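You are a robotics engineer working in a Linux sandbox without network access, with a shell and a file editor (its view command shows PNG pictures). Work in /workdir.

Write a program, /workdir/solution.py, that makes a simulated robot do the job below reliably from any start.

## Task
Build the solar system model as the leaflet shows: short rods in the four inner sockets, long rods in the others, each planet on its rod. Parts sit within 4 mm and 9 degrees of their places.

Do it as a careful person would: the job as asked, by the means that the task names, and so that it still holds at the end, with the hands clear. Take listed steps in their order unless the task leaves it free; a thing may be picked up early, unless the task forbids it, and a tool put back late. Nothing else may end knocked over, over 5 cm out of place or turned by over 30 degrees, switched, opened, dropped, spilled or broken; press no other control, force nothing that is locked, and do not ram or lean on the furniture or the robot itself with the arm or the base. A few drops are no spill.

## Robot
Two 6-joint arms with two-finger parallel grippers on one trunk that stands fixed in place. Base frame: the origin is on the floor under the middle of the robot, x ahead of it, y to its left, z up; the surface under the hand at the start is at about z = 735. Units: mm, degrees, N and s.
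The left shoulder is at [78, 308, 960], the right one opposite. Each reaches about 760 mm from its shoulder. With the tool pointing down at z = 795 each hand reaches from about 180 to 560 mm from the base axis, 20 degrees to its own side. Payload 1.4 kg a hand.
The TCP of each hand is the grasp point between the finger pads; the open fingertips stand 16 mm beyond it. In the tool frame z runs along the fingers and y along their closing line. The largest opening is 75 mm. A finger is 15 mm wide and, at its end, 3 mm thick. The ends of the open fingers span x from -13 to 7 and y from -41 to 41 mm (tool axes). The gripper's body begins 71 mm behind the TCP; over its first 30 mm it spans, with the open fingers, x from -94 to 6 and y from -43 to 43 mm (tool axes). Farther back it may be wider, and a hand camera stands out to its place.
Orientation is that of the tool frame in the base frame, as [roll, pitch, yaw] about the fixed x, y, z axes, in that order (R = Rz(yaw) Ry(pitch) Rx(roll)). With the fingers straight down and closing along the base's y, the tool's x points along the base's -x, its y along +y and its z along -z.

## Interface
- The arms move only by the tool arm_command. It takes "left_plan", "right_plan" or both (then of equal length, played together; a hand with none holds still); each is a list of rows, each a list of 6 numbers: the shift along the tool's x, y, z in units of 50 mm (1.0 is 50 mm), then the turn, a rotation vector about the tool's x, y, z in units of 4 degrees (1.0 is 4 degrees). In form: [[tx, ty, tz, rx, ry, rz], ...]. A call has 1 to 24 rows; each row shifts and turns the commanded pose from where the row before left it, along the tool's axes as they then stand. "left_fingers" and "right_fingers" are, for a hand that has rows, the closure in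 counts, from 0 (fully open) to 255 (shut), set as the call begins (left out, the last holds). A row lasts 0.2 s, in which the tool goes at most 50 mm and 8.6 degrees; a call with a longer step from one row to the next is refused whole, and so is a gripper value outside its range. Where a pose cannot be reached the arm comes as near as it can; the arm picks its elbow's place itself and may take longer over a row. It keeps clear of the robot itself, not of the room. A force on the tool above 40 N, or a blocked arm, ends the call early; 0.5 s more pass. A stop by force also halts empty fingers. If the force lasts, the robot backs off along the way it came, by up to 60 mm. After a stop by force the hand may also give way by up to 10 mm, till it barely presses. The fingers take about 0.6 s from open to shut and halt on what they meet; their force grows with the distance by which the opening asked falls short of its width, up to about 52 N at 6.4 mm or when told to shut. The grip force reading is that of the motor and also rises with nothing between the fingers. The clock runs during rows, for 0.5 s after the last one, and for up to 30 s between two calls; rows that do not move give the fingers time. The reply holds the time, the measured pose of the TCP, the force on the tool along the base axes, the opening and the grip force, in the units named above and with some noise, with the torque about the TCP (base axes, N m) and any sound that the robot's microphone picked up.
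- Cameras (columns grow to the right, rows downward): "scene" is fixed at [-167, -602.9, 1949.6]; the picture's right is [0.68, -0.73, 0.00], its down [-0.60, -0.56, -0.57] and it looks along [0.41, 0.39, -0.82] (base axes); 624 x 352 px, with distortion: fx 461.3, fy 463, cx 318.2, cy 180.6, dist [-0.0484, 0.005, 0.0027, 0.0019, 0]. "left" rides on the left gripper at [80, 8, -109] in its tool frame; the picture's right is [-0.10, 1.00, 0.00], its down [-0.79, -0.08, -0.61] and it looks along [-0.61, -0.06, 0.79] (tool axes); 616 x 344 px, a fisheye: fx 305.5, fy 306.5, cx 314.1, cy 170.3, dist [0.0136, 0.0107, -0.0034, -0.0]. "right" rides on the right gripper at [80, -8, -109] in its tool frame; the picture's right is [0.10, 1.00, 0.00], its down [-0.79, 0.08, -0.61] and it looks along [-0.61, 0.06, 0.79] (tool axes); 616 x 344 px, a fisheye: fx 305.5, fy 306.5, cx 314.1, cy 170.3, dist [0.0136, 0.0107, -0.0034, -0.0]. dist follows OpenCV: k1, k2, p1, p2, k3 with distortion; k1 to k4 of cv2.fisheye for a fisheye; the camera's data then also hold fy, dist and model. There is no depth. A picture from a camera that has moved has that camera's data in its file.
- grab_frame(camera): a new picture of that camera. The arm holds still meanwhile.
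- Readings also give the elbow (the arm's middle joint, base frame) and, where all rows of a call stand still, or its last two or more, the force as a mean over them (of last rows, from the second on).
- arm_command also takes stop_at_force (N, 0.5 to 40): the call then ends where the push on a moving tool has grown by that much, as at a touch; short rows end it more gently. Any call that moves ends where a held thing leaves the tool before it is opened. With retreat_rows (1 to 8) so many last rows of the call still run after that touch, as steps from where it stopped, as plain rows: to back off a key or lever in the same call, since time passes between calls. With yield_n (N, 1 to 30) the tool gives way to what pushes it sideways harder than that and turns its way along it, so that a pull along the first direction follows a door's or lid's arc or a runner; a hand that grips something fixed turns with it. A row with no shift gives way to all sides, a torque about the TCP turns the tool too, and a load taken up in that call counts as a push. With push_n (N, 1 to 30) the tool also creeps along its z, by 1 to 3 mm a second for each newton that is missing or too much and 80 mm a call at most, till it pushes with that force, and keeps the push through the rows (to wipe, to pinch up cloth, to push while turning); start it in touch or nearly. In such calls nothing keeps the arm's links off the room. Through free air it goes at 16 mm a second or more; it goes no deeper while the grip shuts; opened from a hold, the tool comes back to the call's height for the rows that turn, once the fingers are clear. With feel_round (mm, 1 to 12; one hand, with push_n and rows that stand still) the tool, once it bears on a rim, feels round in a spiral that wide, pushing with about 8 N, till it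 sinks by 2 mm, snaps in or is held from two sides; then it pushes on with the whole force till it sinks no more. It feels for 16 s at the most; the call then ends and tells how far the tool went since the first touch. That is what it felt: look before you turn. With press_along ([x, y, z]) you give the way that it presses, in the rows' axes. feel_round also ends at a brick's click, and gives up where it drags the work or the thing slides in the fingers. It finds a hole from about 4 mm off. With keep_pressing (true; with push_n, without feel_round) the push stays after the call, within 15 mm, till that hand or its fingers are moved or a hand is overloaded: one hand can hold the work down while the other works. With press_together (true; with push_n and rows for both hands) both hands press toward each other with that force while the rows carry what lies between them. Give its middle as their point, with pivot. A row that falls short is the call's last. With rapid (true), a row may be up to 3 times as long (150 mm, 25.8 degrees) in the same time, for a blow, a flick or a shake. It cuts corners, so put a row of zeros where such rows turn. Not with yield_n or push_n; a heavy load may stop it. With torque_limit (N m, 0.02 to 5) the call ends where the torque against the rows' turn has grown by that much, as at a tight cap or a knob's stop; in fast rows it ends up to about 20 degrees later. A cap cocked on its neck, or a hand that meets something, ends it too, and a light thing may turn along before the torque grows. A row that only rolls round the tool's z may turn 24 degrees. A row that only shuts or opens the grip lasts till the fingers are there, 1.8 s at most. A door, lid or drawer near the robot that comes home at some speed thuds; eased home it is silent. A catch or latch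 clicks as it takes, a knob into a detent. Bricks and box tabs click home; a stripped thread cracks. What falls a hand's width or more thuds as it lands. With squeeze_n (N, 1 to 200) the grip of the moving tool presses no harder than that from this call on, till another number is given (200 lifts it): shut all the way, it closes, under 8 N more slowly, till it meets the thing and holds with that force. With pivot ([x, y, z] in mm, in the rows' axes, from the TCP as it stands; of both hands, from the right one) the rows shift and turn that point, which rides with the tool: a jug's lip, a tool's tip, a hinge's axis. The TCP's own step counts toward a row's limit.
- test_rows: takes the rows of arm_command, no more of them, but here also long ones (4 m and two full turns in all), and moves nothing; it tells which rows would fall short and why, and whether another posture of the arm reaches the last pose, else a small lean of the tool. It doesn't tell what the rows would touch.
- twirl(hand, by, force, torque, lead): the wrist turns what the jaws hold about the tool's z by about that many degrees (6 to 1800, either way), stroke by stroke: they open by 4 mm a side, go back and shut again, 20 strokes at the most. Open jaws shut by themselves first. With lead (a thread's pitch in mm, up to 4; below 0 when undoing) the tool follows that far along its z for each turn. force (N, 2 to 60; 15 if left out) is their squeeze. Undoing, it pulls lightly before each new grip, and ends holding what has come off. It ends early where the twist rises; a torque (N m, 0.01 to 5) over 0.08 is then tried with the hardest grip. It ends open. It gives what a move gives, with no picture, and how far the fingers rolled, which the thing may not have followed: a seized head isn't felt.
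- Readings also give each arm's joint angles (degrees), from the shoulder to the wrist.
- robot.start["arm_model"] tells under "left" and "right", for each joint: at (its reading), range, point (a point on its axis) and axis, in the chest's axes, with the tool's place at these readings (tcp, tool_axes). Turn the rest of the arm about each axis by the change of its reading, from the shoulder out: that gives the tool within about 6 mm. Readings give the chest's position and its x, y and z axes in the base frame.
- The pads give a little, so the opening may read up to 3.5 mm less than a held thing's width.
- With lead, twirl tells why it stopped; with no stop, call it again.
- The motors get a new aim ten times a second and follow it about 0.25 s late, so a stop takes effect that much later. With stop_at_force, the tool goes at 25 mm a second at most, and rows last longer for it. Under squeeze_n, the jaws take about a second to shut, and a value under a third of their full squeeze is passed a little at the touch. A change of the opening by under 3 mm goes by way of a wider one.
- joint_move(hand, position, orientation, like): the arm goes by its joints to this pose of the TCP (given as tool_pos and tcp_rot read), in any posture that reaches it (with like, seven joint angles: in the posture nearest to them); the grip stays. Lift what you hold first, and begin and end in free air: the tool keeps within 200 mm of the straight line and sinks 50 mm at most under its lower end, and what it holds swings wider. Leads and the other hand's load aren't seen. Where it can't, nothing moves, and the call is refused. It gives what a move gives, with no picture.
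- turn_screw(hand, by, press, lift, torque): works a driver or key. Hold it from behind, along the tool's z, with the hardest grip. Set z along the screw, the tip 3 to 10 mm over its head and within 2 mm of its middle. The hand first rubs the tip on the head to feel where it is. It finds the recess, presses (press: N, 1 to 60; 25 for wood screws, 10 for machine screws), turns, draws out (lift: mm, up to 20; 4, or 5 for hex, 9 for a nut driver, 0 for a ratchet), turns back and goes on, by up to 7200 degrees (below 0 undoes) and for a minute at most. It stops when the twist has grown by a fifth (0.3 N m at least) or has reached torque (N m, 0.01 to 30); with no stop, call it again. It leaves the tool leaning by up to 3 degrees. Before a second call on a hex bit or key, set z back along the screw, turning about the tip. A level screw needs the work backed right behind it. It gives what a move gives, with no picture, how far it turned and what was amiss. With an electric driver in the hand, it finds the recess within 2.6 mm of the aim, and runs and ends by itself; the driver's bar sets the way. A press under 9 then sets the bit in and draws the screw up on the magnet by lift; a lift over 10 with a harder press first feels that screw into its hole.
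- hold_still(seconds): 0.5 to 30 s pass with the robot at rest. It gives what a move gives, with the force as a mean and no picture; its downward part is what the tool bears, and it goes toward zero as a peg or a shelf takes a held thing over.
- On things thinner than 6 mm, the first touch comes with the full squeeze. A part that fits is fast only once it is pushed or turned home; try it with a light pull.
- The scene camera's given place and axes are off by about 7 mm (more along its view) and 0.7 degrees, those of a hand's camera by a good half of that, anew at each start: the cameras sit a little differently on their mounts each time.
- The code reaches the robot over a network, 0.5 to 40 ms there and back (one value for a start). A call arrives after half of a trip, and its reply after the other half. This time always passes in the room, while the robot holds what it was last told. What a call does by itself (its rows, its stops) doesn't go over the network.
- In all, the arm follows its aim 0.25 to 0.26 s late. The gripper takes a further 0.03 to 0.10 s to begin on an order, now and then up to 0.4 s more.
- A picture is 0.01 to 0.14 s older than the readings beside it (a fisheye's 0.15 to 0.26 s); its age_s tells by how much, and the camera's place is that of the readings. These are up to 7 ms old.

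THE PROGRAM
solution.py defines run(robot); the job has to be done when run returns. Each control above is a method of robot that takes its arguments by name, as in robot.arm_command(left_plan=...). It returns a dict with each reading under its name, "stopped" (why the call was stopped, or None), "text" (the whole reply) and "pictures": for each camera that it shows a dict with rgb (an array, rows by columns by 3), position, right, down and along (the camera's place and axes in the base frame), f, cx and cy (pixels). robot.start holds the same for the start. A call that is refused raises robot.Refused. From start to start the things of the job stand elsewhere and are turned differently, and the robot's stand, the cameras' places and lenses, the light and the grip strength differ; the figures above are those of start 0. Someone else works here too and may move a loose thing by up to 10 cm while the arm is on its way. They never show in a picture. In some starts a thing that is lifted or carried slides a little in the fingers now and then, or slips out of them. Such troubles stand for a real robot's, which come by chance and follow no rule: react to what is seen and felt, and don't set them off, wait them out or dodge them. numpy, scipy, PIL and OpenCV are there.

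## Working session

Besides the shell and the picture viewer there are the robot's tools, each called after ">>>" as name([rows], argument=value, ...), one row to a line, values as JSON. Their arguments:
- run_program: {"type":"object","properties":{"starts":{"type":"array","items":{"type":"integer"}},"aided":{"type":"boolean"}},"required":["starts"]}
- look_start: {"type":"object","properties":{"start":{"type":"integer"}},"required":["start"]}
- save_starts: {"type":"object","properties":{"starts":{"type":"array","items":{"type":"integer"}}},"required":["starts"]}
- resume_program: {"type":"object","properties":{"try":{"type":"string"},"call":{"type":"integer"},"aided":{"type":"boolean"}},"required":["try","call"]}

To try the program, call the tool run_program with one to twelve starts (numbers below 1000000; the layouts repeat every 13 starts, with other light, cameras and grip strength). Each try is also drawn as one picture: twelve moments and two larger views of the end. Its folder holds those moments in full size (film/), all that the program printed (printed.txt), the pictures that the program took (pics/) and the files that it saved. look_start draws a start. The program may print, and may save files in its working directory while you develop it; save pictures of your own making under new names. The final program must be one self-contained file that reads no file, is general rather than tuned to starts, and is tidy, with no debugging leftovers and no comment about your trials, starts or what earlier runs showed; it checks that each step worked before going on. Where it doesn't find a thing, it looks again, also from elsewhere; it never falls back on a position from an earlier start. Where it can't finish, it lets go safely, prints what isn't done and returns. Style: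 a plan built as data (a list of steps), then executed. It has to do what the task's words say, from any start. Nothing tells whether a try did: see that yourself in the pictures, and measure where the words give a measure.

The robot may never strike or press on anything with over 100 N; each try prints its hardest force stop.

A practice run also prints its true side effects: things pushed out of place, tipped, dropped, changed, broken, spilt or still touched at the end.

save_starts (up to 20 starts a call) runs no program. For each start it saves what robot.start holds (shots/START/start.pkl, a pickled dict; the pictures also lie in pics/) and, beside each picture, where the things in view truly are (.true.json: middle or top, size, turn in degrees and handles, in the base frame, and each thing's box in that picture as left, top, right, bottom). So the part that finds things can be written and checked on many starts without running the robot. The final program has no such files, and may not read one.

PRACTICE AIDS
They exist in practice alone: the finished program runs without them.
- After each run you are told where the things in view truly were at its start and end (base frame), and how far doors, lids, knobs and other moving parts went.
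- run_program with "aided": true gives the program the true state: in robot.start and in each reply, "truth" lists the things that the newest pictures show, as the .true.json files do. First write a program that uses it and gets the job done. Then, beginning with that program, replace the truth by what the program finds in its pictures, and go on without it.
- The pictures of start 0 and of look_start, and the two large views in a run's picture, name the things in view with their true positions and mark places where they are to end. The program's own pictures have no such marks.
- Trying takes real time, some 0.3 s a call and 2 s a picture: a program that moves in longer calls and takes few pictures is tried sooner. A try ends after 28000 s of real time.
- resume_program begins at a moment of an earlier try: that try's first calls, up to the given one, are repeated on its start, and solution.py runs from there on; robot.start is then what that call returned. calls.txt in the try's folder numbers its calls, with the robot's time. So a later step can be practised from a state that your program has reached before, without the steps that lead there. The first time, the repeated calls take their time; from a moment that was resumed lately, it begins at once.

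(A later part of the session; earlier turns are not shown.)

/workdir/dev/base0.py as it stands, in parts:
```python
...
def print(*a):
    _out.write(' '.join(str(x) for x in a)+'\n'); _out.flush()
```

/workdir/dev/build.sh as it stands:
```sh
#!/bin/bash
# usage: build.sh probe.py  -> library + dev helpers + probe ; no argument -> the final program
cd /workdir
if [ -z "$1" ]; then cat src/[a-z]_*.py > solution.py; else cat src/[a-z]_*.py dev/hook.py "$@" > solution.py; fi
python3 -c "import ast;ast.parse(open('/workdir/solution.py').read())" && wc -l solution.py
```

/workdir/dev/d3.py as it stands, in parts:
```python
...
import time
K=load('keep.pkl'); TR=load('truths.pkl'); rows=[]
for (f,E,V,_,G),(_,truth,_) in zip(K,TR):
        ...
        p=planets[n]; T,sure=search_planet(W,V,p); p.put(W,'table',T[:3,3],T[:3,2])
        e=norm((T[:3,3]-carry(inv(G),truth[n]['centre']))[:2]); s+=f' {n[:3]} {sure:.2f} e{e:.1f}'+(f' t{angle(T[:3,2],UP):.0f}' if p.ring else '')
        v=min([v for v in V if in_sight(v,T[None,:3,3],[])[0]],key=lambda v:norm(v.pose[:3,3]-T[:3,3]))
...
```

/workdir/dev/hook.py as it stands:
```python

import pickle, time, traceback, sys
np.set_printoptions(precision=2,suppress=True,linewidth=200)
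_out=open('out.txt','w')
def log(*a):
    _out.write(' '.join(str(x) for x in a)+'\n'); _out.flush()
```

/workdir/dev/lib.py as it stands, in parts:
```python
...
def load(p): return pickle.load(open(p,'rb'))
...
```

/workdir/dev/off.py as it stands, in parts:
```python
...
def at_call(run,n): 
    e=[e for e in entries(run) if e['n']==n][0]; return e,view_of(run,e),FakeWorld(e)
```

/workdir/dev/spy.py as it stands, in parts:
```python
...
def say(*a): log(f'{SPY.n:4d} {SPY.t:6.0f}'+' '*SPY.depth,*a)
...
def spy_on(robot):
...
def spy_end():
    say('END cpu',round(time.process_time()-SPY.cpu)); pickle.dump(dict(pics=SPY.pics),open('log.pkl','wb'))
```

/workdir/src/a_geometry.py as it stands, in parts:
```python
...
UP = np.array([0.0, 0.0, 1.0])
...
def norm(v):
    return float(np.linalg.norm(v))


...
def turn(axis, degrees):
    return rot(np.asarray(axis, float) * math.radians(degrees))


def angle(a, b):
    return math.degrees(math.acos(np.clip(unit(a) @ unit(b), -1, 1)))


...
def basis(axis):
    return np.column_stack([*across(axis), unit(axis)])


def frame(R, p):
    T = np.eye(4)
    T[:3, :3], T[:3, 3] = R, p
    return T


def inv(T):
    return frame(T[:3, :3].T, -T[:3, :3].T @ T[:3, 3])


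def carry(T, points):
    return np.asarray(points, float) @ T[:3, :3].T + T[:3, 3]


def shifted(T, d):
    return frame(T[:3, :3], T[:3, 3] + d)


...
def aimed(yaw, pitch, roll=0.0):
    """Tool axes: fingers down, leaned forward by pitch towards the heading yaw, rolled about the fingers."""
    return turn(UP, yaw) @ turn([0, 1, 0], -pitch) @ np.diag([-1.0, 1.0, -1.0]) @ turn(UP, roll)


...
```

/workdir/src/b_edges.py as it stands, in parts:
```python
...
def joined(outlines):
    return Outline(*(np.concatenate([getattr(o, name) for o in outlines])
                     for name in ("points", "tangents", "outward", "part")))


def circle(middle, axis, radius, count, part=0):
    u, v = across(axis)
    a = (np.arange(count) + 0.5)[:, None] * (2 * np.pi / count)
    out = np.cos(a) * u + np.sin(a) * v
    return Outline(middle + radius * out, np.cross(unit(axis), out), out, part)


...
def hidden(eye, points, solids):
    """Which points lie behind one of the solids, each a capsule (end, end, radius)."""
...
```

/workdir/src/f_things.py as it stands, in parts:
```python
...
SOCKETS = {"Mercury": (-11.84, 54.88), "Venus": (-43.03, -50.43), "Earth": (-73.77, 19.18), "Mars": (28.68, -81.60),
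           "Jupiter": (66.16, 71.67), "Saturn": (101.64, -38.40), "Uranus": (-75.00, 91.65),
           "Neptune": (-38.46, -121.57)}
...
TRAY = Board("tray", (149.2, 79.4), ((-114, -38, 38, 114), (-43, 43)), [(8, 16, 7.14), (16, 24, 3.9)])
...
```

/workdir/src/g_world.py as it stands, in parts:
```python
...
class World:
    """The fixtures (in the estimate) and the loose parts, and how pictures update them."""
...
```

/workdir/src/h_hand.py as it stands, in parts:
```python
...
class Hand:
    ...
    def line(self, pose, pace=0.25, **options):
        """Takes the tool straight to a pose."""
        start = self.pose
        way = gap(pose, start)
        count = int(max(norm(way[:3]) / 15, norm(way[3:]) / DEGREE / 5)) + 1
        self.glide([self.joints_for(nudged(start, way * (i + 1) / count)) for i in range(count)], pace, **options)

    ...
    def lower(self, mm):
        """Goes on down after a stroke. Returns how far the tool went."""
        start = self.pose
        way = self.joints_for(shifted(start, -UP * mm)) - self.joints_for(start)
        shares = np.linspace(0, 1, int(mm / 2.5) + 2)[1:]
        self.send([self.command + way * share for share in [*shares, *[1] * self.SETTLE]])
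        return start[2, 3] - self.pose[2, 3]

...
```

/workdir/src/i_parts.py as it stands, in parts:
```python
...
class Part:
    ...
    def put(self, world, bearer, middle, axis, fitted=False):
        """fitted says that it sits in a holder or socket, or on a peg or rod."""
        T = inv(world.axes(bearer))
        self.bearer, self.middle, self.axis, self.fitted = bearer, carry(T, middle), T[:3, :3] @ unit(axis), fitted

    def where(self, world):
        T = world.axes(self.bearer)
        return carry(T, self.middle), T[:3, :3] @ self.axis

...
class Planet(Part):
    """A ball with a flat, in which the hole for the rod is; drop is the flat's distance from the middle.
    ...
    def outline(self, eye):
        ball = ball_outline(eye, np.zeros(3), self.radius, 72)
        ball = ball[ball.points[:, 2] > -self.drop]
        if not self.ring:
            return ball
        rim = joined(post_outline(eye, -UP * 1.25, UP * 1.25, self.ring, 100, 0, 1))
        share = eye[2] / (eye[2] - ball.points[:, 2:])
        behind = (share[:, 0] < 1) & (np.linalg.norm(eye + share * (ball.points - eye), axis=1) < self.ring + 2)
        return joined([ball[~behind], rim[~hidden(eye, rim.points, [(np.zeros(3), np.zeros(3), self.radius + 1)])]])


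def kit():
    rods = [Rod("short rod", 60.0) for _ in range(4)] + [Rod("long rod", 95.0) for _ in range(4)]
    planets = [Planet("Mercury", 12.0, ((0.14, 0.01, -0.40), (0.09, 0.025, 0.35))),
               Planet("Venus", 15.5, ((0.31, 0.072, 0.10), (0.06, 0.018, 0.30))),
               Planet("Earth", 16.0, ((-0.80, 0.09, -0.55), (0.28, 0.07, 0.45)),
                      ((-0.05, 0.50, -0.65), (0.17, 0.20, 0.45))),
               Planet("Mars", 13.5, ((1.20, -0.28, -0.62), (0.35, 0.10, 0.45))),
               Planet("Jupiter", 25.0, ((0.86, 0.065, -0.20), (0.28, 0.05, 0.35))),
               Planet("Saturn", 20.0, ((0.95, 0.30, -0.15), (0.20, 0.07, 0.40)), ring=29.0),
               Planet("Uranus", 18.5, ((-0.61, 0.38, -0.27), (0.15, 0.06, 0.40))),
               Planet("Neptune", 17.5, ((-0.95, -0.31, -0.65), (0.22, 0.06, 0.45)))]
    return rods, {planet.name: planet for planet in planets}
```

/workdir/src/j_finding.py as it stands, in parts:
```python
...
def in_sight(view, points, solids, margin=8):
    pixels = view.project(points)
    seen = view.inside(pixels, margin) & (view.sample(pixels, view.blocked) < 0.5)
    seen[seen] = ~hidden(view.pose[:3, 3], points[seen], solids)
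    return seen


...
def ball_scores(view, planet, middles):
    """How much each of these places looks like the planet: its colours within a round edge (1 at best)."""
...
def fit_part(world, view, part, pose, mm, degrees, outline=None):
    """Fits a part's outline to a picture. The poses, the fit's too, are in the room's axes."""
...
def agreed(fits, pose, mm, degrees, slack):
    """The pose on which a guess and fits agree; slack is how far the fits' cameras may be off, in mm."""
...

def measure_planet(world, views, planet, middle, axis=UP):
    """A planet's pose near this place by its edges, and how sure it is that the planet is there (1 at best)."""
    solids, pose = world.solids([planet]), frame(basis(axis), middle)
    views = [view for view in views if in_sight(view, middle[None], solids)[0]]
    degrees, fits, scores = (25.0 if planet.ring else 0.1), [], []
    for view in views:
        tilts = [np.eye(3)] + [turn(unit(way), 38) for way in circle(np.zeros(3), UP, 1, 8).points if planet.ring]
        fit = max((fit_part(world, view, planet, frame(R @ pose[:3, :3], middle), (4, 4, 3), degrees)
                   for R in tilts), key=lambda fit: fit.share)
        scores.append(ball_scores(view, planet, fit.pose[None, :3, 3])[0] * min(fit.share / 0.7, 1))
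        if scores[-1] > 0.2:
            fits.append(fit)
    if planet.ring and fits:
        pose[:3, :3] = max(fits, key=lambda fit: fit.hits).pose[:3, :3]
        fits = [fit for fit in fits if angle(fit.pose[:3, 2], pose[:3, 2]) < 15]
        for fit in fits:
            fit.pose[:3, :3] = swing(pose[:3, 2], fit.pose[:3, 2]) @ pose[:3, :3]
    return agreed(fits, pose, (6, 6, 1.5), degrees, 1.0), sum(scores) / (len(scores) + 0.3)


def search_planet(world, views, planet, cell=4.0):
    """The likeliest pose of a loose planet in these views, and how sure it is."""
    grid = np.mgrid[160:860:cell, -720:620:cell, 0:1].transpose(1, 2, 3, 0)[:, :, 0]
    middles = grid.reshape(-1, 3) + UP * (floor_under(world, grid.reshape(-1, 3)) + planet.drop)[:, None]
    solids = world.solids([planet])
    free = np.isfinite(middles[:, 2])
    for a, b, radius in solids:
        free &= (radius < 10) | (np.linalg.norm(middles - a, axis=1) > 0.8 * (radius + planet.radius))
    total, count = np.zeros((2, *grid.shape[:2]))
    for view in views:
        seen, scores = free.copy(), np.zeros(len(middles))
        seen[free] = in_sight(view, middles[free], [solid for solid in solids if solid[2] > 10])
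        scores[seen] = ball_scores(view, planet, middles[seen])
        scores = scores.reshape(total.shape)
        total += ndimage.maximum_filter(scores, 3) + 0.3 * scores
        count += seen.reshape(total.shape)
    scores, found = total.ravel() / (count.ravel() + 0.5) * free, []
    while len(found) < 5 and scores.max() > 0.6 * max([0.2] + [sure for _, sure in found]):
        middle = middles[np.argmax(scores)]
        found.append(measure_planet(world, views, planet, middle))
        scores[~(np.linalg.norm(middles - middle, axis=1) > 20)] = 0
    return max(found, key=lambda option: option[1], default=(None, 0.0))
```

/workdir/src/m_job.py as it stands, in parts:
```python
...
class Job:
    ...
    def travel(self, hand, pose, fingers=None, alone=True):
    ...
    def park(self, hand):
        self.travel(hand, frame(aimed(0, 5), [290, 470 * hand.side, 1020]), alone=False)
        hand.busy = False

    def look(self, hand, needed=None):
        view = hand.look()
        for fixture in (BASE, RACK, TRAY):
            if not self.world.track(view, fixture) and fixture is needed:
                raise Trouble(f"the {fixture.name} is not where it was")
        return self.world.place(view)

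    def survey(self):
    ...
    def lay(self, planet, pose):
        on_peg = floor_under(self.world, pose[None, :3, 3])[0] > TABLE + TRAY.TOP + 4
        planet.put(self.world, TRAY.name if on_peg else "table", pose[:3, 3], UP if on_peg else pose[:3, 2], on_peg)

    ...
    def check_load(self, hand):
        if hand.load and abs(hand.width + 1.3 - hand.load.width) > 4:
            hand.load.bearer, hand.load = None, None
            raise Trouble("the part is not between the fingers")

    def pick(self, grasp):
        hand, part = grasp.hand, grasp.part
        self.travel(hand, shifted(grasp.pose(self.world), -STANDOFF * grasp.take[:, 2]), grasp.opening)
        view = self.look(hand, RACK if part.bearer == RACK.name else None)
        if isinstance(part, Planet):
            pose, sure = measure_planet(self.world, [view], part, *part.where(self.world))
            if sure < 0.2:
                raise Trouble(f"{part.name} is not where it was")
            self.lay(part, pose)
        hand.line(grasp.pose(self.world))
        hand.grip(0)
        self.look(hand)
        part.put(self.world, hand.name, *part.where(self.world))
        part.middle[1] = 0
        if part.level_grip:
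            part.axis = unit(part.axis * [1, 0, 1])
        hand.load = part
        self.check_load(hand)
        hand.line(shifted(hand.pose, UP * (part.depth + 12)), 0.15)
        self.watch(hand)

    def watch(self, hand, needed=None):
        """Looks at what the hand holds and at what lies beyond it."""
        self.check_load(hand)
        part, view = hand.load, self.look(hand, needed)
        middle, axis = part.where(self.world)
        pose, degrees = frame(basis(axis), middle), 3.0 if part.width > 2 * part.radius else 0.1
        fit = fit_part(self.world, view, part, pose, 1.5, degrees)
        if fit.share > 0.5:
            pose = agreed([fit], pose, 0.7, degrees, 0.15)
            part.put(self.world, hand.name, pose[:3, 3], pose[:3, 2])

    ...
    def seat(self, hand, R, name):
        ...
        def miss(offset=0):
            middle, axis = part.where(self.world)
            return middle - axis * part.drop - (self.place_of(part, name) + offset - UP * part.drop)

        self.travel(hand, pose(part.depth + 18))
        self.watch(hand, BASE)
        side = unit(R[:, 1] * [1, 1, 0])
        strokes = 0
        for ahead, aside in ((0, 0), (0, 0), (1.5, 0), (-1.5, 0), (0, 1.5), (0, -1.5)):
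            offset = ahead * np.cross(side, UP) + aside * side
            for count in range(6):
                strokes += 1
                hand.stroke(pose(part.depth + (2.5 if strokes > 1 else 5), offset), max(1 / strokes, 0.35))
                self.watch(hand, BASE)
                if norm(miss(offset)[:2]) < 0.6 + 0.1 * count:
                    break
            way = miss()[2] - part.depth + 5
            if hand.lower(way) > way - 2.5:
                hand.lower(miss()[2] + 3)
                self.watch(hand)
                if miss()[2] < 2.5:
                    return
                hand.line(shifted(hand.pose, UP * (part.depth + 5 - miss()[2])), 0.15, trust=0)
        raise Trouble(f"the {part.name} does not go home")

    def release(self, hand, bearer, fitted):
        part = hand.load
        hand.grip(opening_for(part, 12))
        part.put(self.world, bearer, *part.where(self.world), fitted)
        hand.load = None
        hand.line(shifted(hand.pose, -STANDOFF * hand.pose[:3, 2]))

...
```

View /workdir/v/a.png

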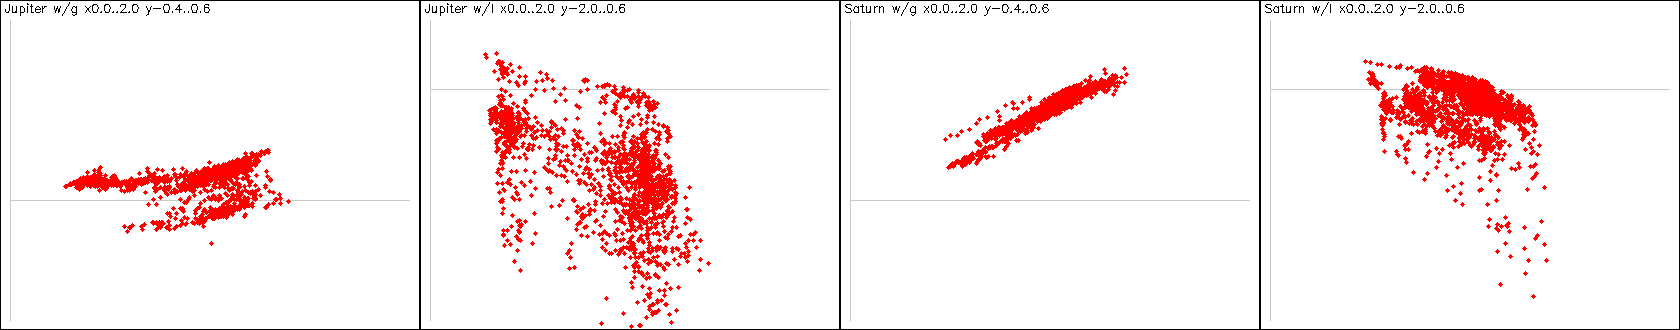

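```bash
cd /workdir; python3 - <<'EOF'
def sub(f,a,b):
    s=open(f).read(); assert s.count(a)==1,(f,a,s.count(a)); open(f,'w').write(s.replace(a,b))
sub('src/i_parts.py','''Planet("Jupiter", 25.0, ((0.86, 0.065, -0.20), (0.28, 0.05, 0.35))),''','''Planet("Jupiter", 25.0, ((0.92, 0.075, -0.45), (0.26, 0.05, 0.55)),
                      ((1.05, -0.04, -0.85), (0.20, 0.035, 0.50))),''')
sub('src/i_parts.py','"Neptune", 17.5','"Neptune", 18.0')
sub('src/i_parts.py','''        return joined([ball[~behind], rim[~hidden(eye, rim.points, [(np.zeros(3), np.zeros(3), self.radius + 1)])]])
''','''        seam = circle(UP * math.copysign(1.25, eye[2]), UP, self.radius, 60)
        return joined([ball[~behind], seam[np.sum((eye - seam.points) * seam.points, 1) > 0],
                       rim[~hidden(eye, rim.points, [(np.zeros(3), np.zeros(3), self.radius + 1)])]])
''')
s=open('src/j_finding.py').read()
a=s.index('def measure_planet'); b=s.index('def search_planet')
s=s[:a]+'''def measure_planet(world, views, planet, middle, axis=UP):
    """A planet's pose near this place by its edges, and how sure it is that the planet is there (1 at best)."""
    solids, degrees = world.solids([planet]), 6.0 if planet.ring else 0.1
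    views = [view for view in views if in_sight(view, middle[None], solids)[0]]
    pose, fits, scores = frame(basis(axis), middle), [], []
    for view in views:
        fit = fit_part(world, view, planet, pose, (4, 4, 3), degrees)
        scores.append(ball_scores(view, planet, fit.pose[None, :3, 3])[0] * min(fit.share / 0.7, 1))
        if scores[-1] > 0.15:
            fits.append(fit)
    return agreed(fits, pose, (6, 6, 1.5), degrees, 1.0), sum(scores) / (len(scores) + 0.3)


def ring_axis(world, views, planet, middle):
    """The axis of a ringed planet that lies here, pointing upward."""
    solids = world.solids([planet])
    views = sorted((view for view in views if in_sight(view, middle[None], solids)[0]),
                   key=lambda view: norm(view.pose[:3, 3] - middle))[:4]

    def tried(axis):
        pose = frame(basis(axis), middle)
        for mm, degrees in ((4, 8.0), (2, 1.0)):
            fits = [fit_part(world, view, planet, pose, mm, degrees) for view in views]
            pose = agreed(fits, pose, 4, 2 * degrees, 1.0)
        return sum(fit.share for fit in fits) * (1 - angle(pose[:3, 2], UP) / 800), pose[:3, 2]

    leaning = [turn(way, tilt) @ UP for tilt, count in ((20, 6), (38, 12))
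               for way in circle(np.zeros(3), UP, 1, count).points]
    return max(map(tried, [UP] + leaning), key=lambda option: option[0])[1]


'''+s[b:]
s=s.replace('''        found.append(measure_planet(world, views, planet, middle))
''','''        axis = ring_axis(world, views, planet, middle) if planet.ring else UP
        found.append(measure_planet(world, views, planet, middle, axis))
''')
open('src/j_finding.py','w').write(s)
EOF
cd dev; python3 - <<'EOF'
from lib import *
import time
K=load('keep.pkl'); TR=load('truths.pkl'); rows=[]
for (f,E,V,_,G),(_,truth,_) in zip(K,TR):
    W=World(E); rods,planets=kit(); W.parts=list(planets.values()); s=f[14:25]
    for v in V: v._grain=None
    for n in ('Saturn','Mars','Jupiter'):
        t0=time.time(); p=planets[n]; T,sure=search_planet(W,V,p); p.put(W,'table',T[:3,3],T[:3,2])
        e=norm((T[:3,3]-carry(inv(G),truth[n]['centre']))[:2]); s+=f' {n[:3]} {sure:.2f} e{e:.1f}'+(f' t{angle(T[:3,2],UP):.0f} ({truth[n]["tilt"]}) {time.time()-t0:.1f}s' if p.ring else '')
    d=Planet('x',p.radius); d.put(W,'table',*p.where(W)); W.parts.append(d); s+=f' 2nd {search_planet(W,V,p)[1]:.2f}'
    print(s)
EOF
cat > o1.py <<'EOF'
from off import *
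for run,n,name in (('015_start8',346,'Jupiter'),('015_start5',380,'Saturn'),('015_start10',319,'Jupiter'),('015_start10',338,'Saturn'),('015_start8',349,'Saturn')):
    e,v,W=at_call(run,n); p=W.planets[name]; m,a=p.where(W)
    if p.ring: a=ring_axis(W,[v],p,m)
    pose,sure=measure_planet(W,[v],p,m,a); print(name,sure,angle(a,UP),angle(pose[:3,2],UP),pose[:3,3])
EOF
python3 o1.py
```

```text
008_start13 Sat 0.74 e3.9 t2 (0) 7.9s Mar 0.86 e3.5 Jup 0.80 e5.9 2nd 0.17
007_start1/ Sat 0.62 e1.7 t4 (0) 4.8s Mar 0.89 e0.7 Jup 0.73 e0.8 2nd 0.17
008_start15 Sat 0.88 e2.4 t3 (0) 3.6s Mar 0.88 e1.1 Jup 0.70 e3.7 2nd 0.20
008_start16 Sat 1.05 e2.6 t40 (39) 5.5s Mar 0.83 e0.9 Jup 0.63 e4.6 2nd 0.18
007_start4/ Sat 0.96 e1.9 t1 (0) 5.8s Mar 0.88 e0.7 Jup 0.63 e5.5 2nd 0.26
008_start18 Sat 0.79 e3.3 t2 (0) 5.5s Mar 0.91 e0.7 Jup 0.83 e2.7 2nd 0.17
008_start19 Sat 0.73 e4.3 t2 (0) 3.1s Mar 0.54 e2.4 Jup 0.64 e3.4 2nd 0.29
008_start20 Sat 1.00 e2.1 t2 (0) 10.9s Mar 0.94 e2.1 Jup 0.82 e1.9 2nd 0.20
008_start21 Sat 0.89 e2.7 t3 (0) 5.2s Mar 0.92 e4.3 Jup 0.72 e4.2 2nd 0.15
008_start22 Sat 0.90 e3.3 t2 (0) 5.0s Mar 0.91 e2.3 Jup 0.74 e2.0 2nd 0.20
008_start23 Sat 0.89 e3.6 t1 (0) 10.3s Mar 0.67 e3.8 Jup 0.63 e3.9 2nd 0.16
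008_start24 Sat 1.00 e2.3 t0 (0) 5.5s Mar 0.90 e3.4 Jup 0.71 e2.8 2nd 0.17
008_start25 Sat 0.86 e2.2 t2 (0) 9.9s Mar 0.89 e0.7 Jup 0.83 e2.7 2nd 0.15
Jupiter 0.39844438108216995 2.699869328381916e-06 3.6222548091772e-06 [ 539.95 -148.92  765.77]
Saturn 0.9115365602743949 1.5107253145299377 1.951052190663635 [ 489.52 -439.59  754.46]
Jupiter 0.5135180003749837 1.0933637455190016e-05 1.1891690845819462e-05 [ 525.34 -304.09  766.5 ]
Saturn 0.4364191380890413 0.6972611461234469 0.7790276201999398 [ 453.48 -463.65  753.71]
Saturn 0.7743465649357392 2.8874522240037583 3.0004592183175234 [ 537.77 -332.33  752.  ]
```

```bash
cd /workdir; python3 - <<'EOF'
def sub(f,a,b):
    s=open(f).read(); assert s.count(a)==1,(f,a,s.count(a)); open(f,'w').write(s.replace(a,b))
f='src/m_job.py'
sub(f,'''        planet.put(self.world, TRAY.name if on_peg else "table", pose[:3, 3], UP if on_peg else pose[:3, 2], on_peg)''',
'''        axis = UP if on_peg or angle(pose[:3, 2], UP) < 12 else pose[:3, 2]
        planet.put(self.world, TRAY.name if on_peg else "table", pose[:3, 3], axis, on_peg)''')
sub(f,'''        hand.load = part
        self.check_load(hand)
''','''        hand.load, part.grasped = part, frame(basis(part.axis), part.middle)
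        self.check_load(hand)
''')
sub(f,'''        middle, axis = part.where(self.world)
        pose, degrees = frame(basis(axis), middle), 3.0 if part.width > 2 * part.radius else 0.1
        fit = fit_part(self.world, view, part, pose, 1.5, degrees)
        if fit.share > 0.5:
''','''        pose, degrees = hand.pose @ part.grasped, 3.0 if part.width > 2 * part.radius else 0.1
        fit = fit_part(self.world, view, part, pose, 2.0, degrees)
        if fit.share > 0.5 and isinstance(part, Planet):
''')
sub(f,'''            way = miss()[2] - part.depth + 5
            if hand.lower(way) > way - 2.5:
                hand.lower(miss()[2] + 3)
                self.watch(hand)
                if miss()[2] < 2.5:
                    return
                hand.line(shifted(hand.pose, UP * (part.depth + 5 - miss()[2])), 0.15, trust=0)
''','''            way = miss()[2] - part.depth + 5
            short = way - hand.lower(way)
            if short < 3.8:
                hand.lower(miss()[2] + 5 - short)
                self.watch(hand)
                if abs(miss()[2]) < 2.4 and norm(miss()[:2]) < 4:
                    return
                hand.line(shifted(hand.pose, UP * (part.depth + 5 - miss()[2])), 0.15, trust=0)
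''')
sub(f,"((0, 0), (0, 0), (1.5, 0), (-1.5, 0), (0, 1.5), (0, -1.5))","((0, 0), (0, 0), (1.5, 0), (-1.5, 0))")
sub(f,"if sure < 0.2:","if sure < 0.15:")
EOF
cat > dev/p11.py <<'EOF'
def run(robot):
  robot=spy_on(robot); job=Job(robot)
  try:
    job.survey(); N=list(SOCKETS); 
    for act,*a in [('stand_rod',n,'short rod') for n in N[:4]]+[('mount_planet',n) for n in N[:4]]+[('stand_rod',n,'long rod') for n in N[4:]]+[('mount_planet',n) for n in N[4:]]:
        say('=====',act,*a)
        try: getattr(job,act)(*a)
        except (Trouble,KeyError) as e:
          try:
            for h in job.hands.values():
                if h.load or h.busy: job.look(h)
                if h.busy and h.pose[2,3]<900: h.line(shifted(h.pose,UP*30))
                if h.load:
                    p=h.load
                    job.travel(h,frame(aimed(0,10),[330,h.side*470,765 if isinstance(p,Planet) else 830])); job.release(h,'table',False)
                elif h.busy: job.travel(h,frame(aimed(0,10),[*h.pose[:2,3],960]),0); job.look(h)
          except Trouble: pass
    for h in job.hands.values(): job.park(h)
  except Exception: log(traceback.format_exc())
  spy_end()
EOF
dev/build.sh dev/spy.py dev/p11.py
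```

```text
1703 solution.py
```

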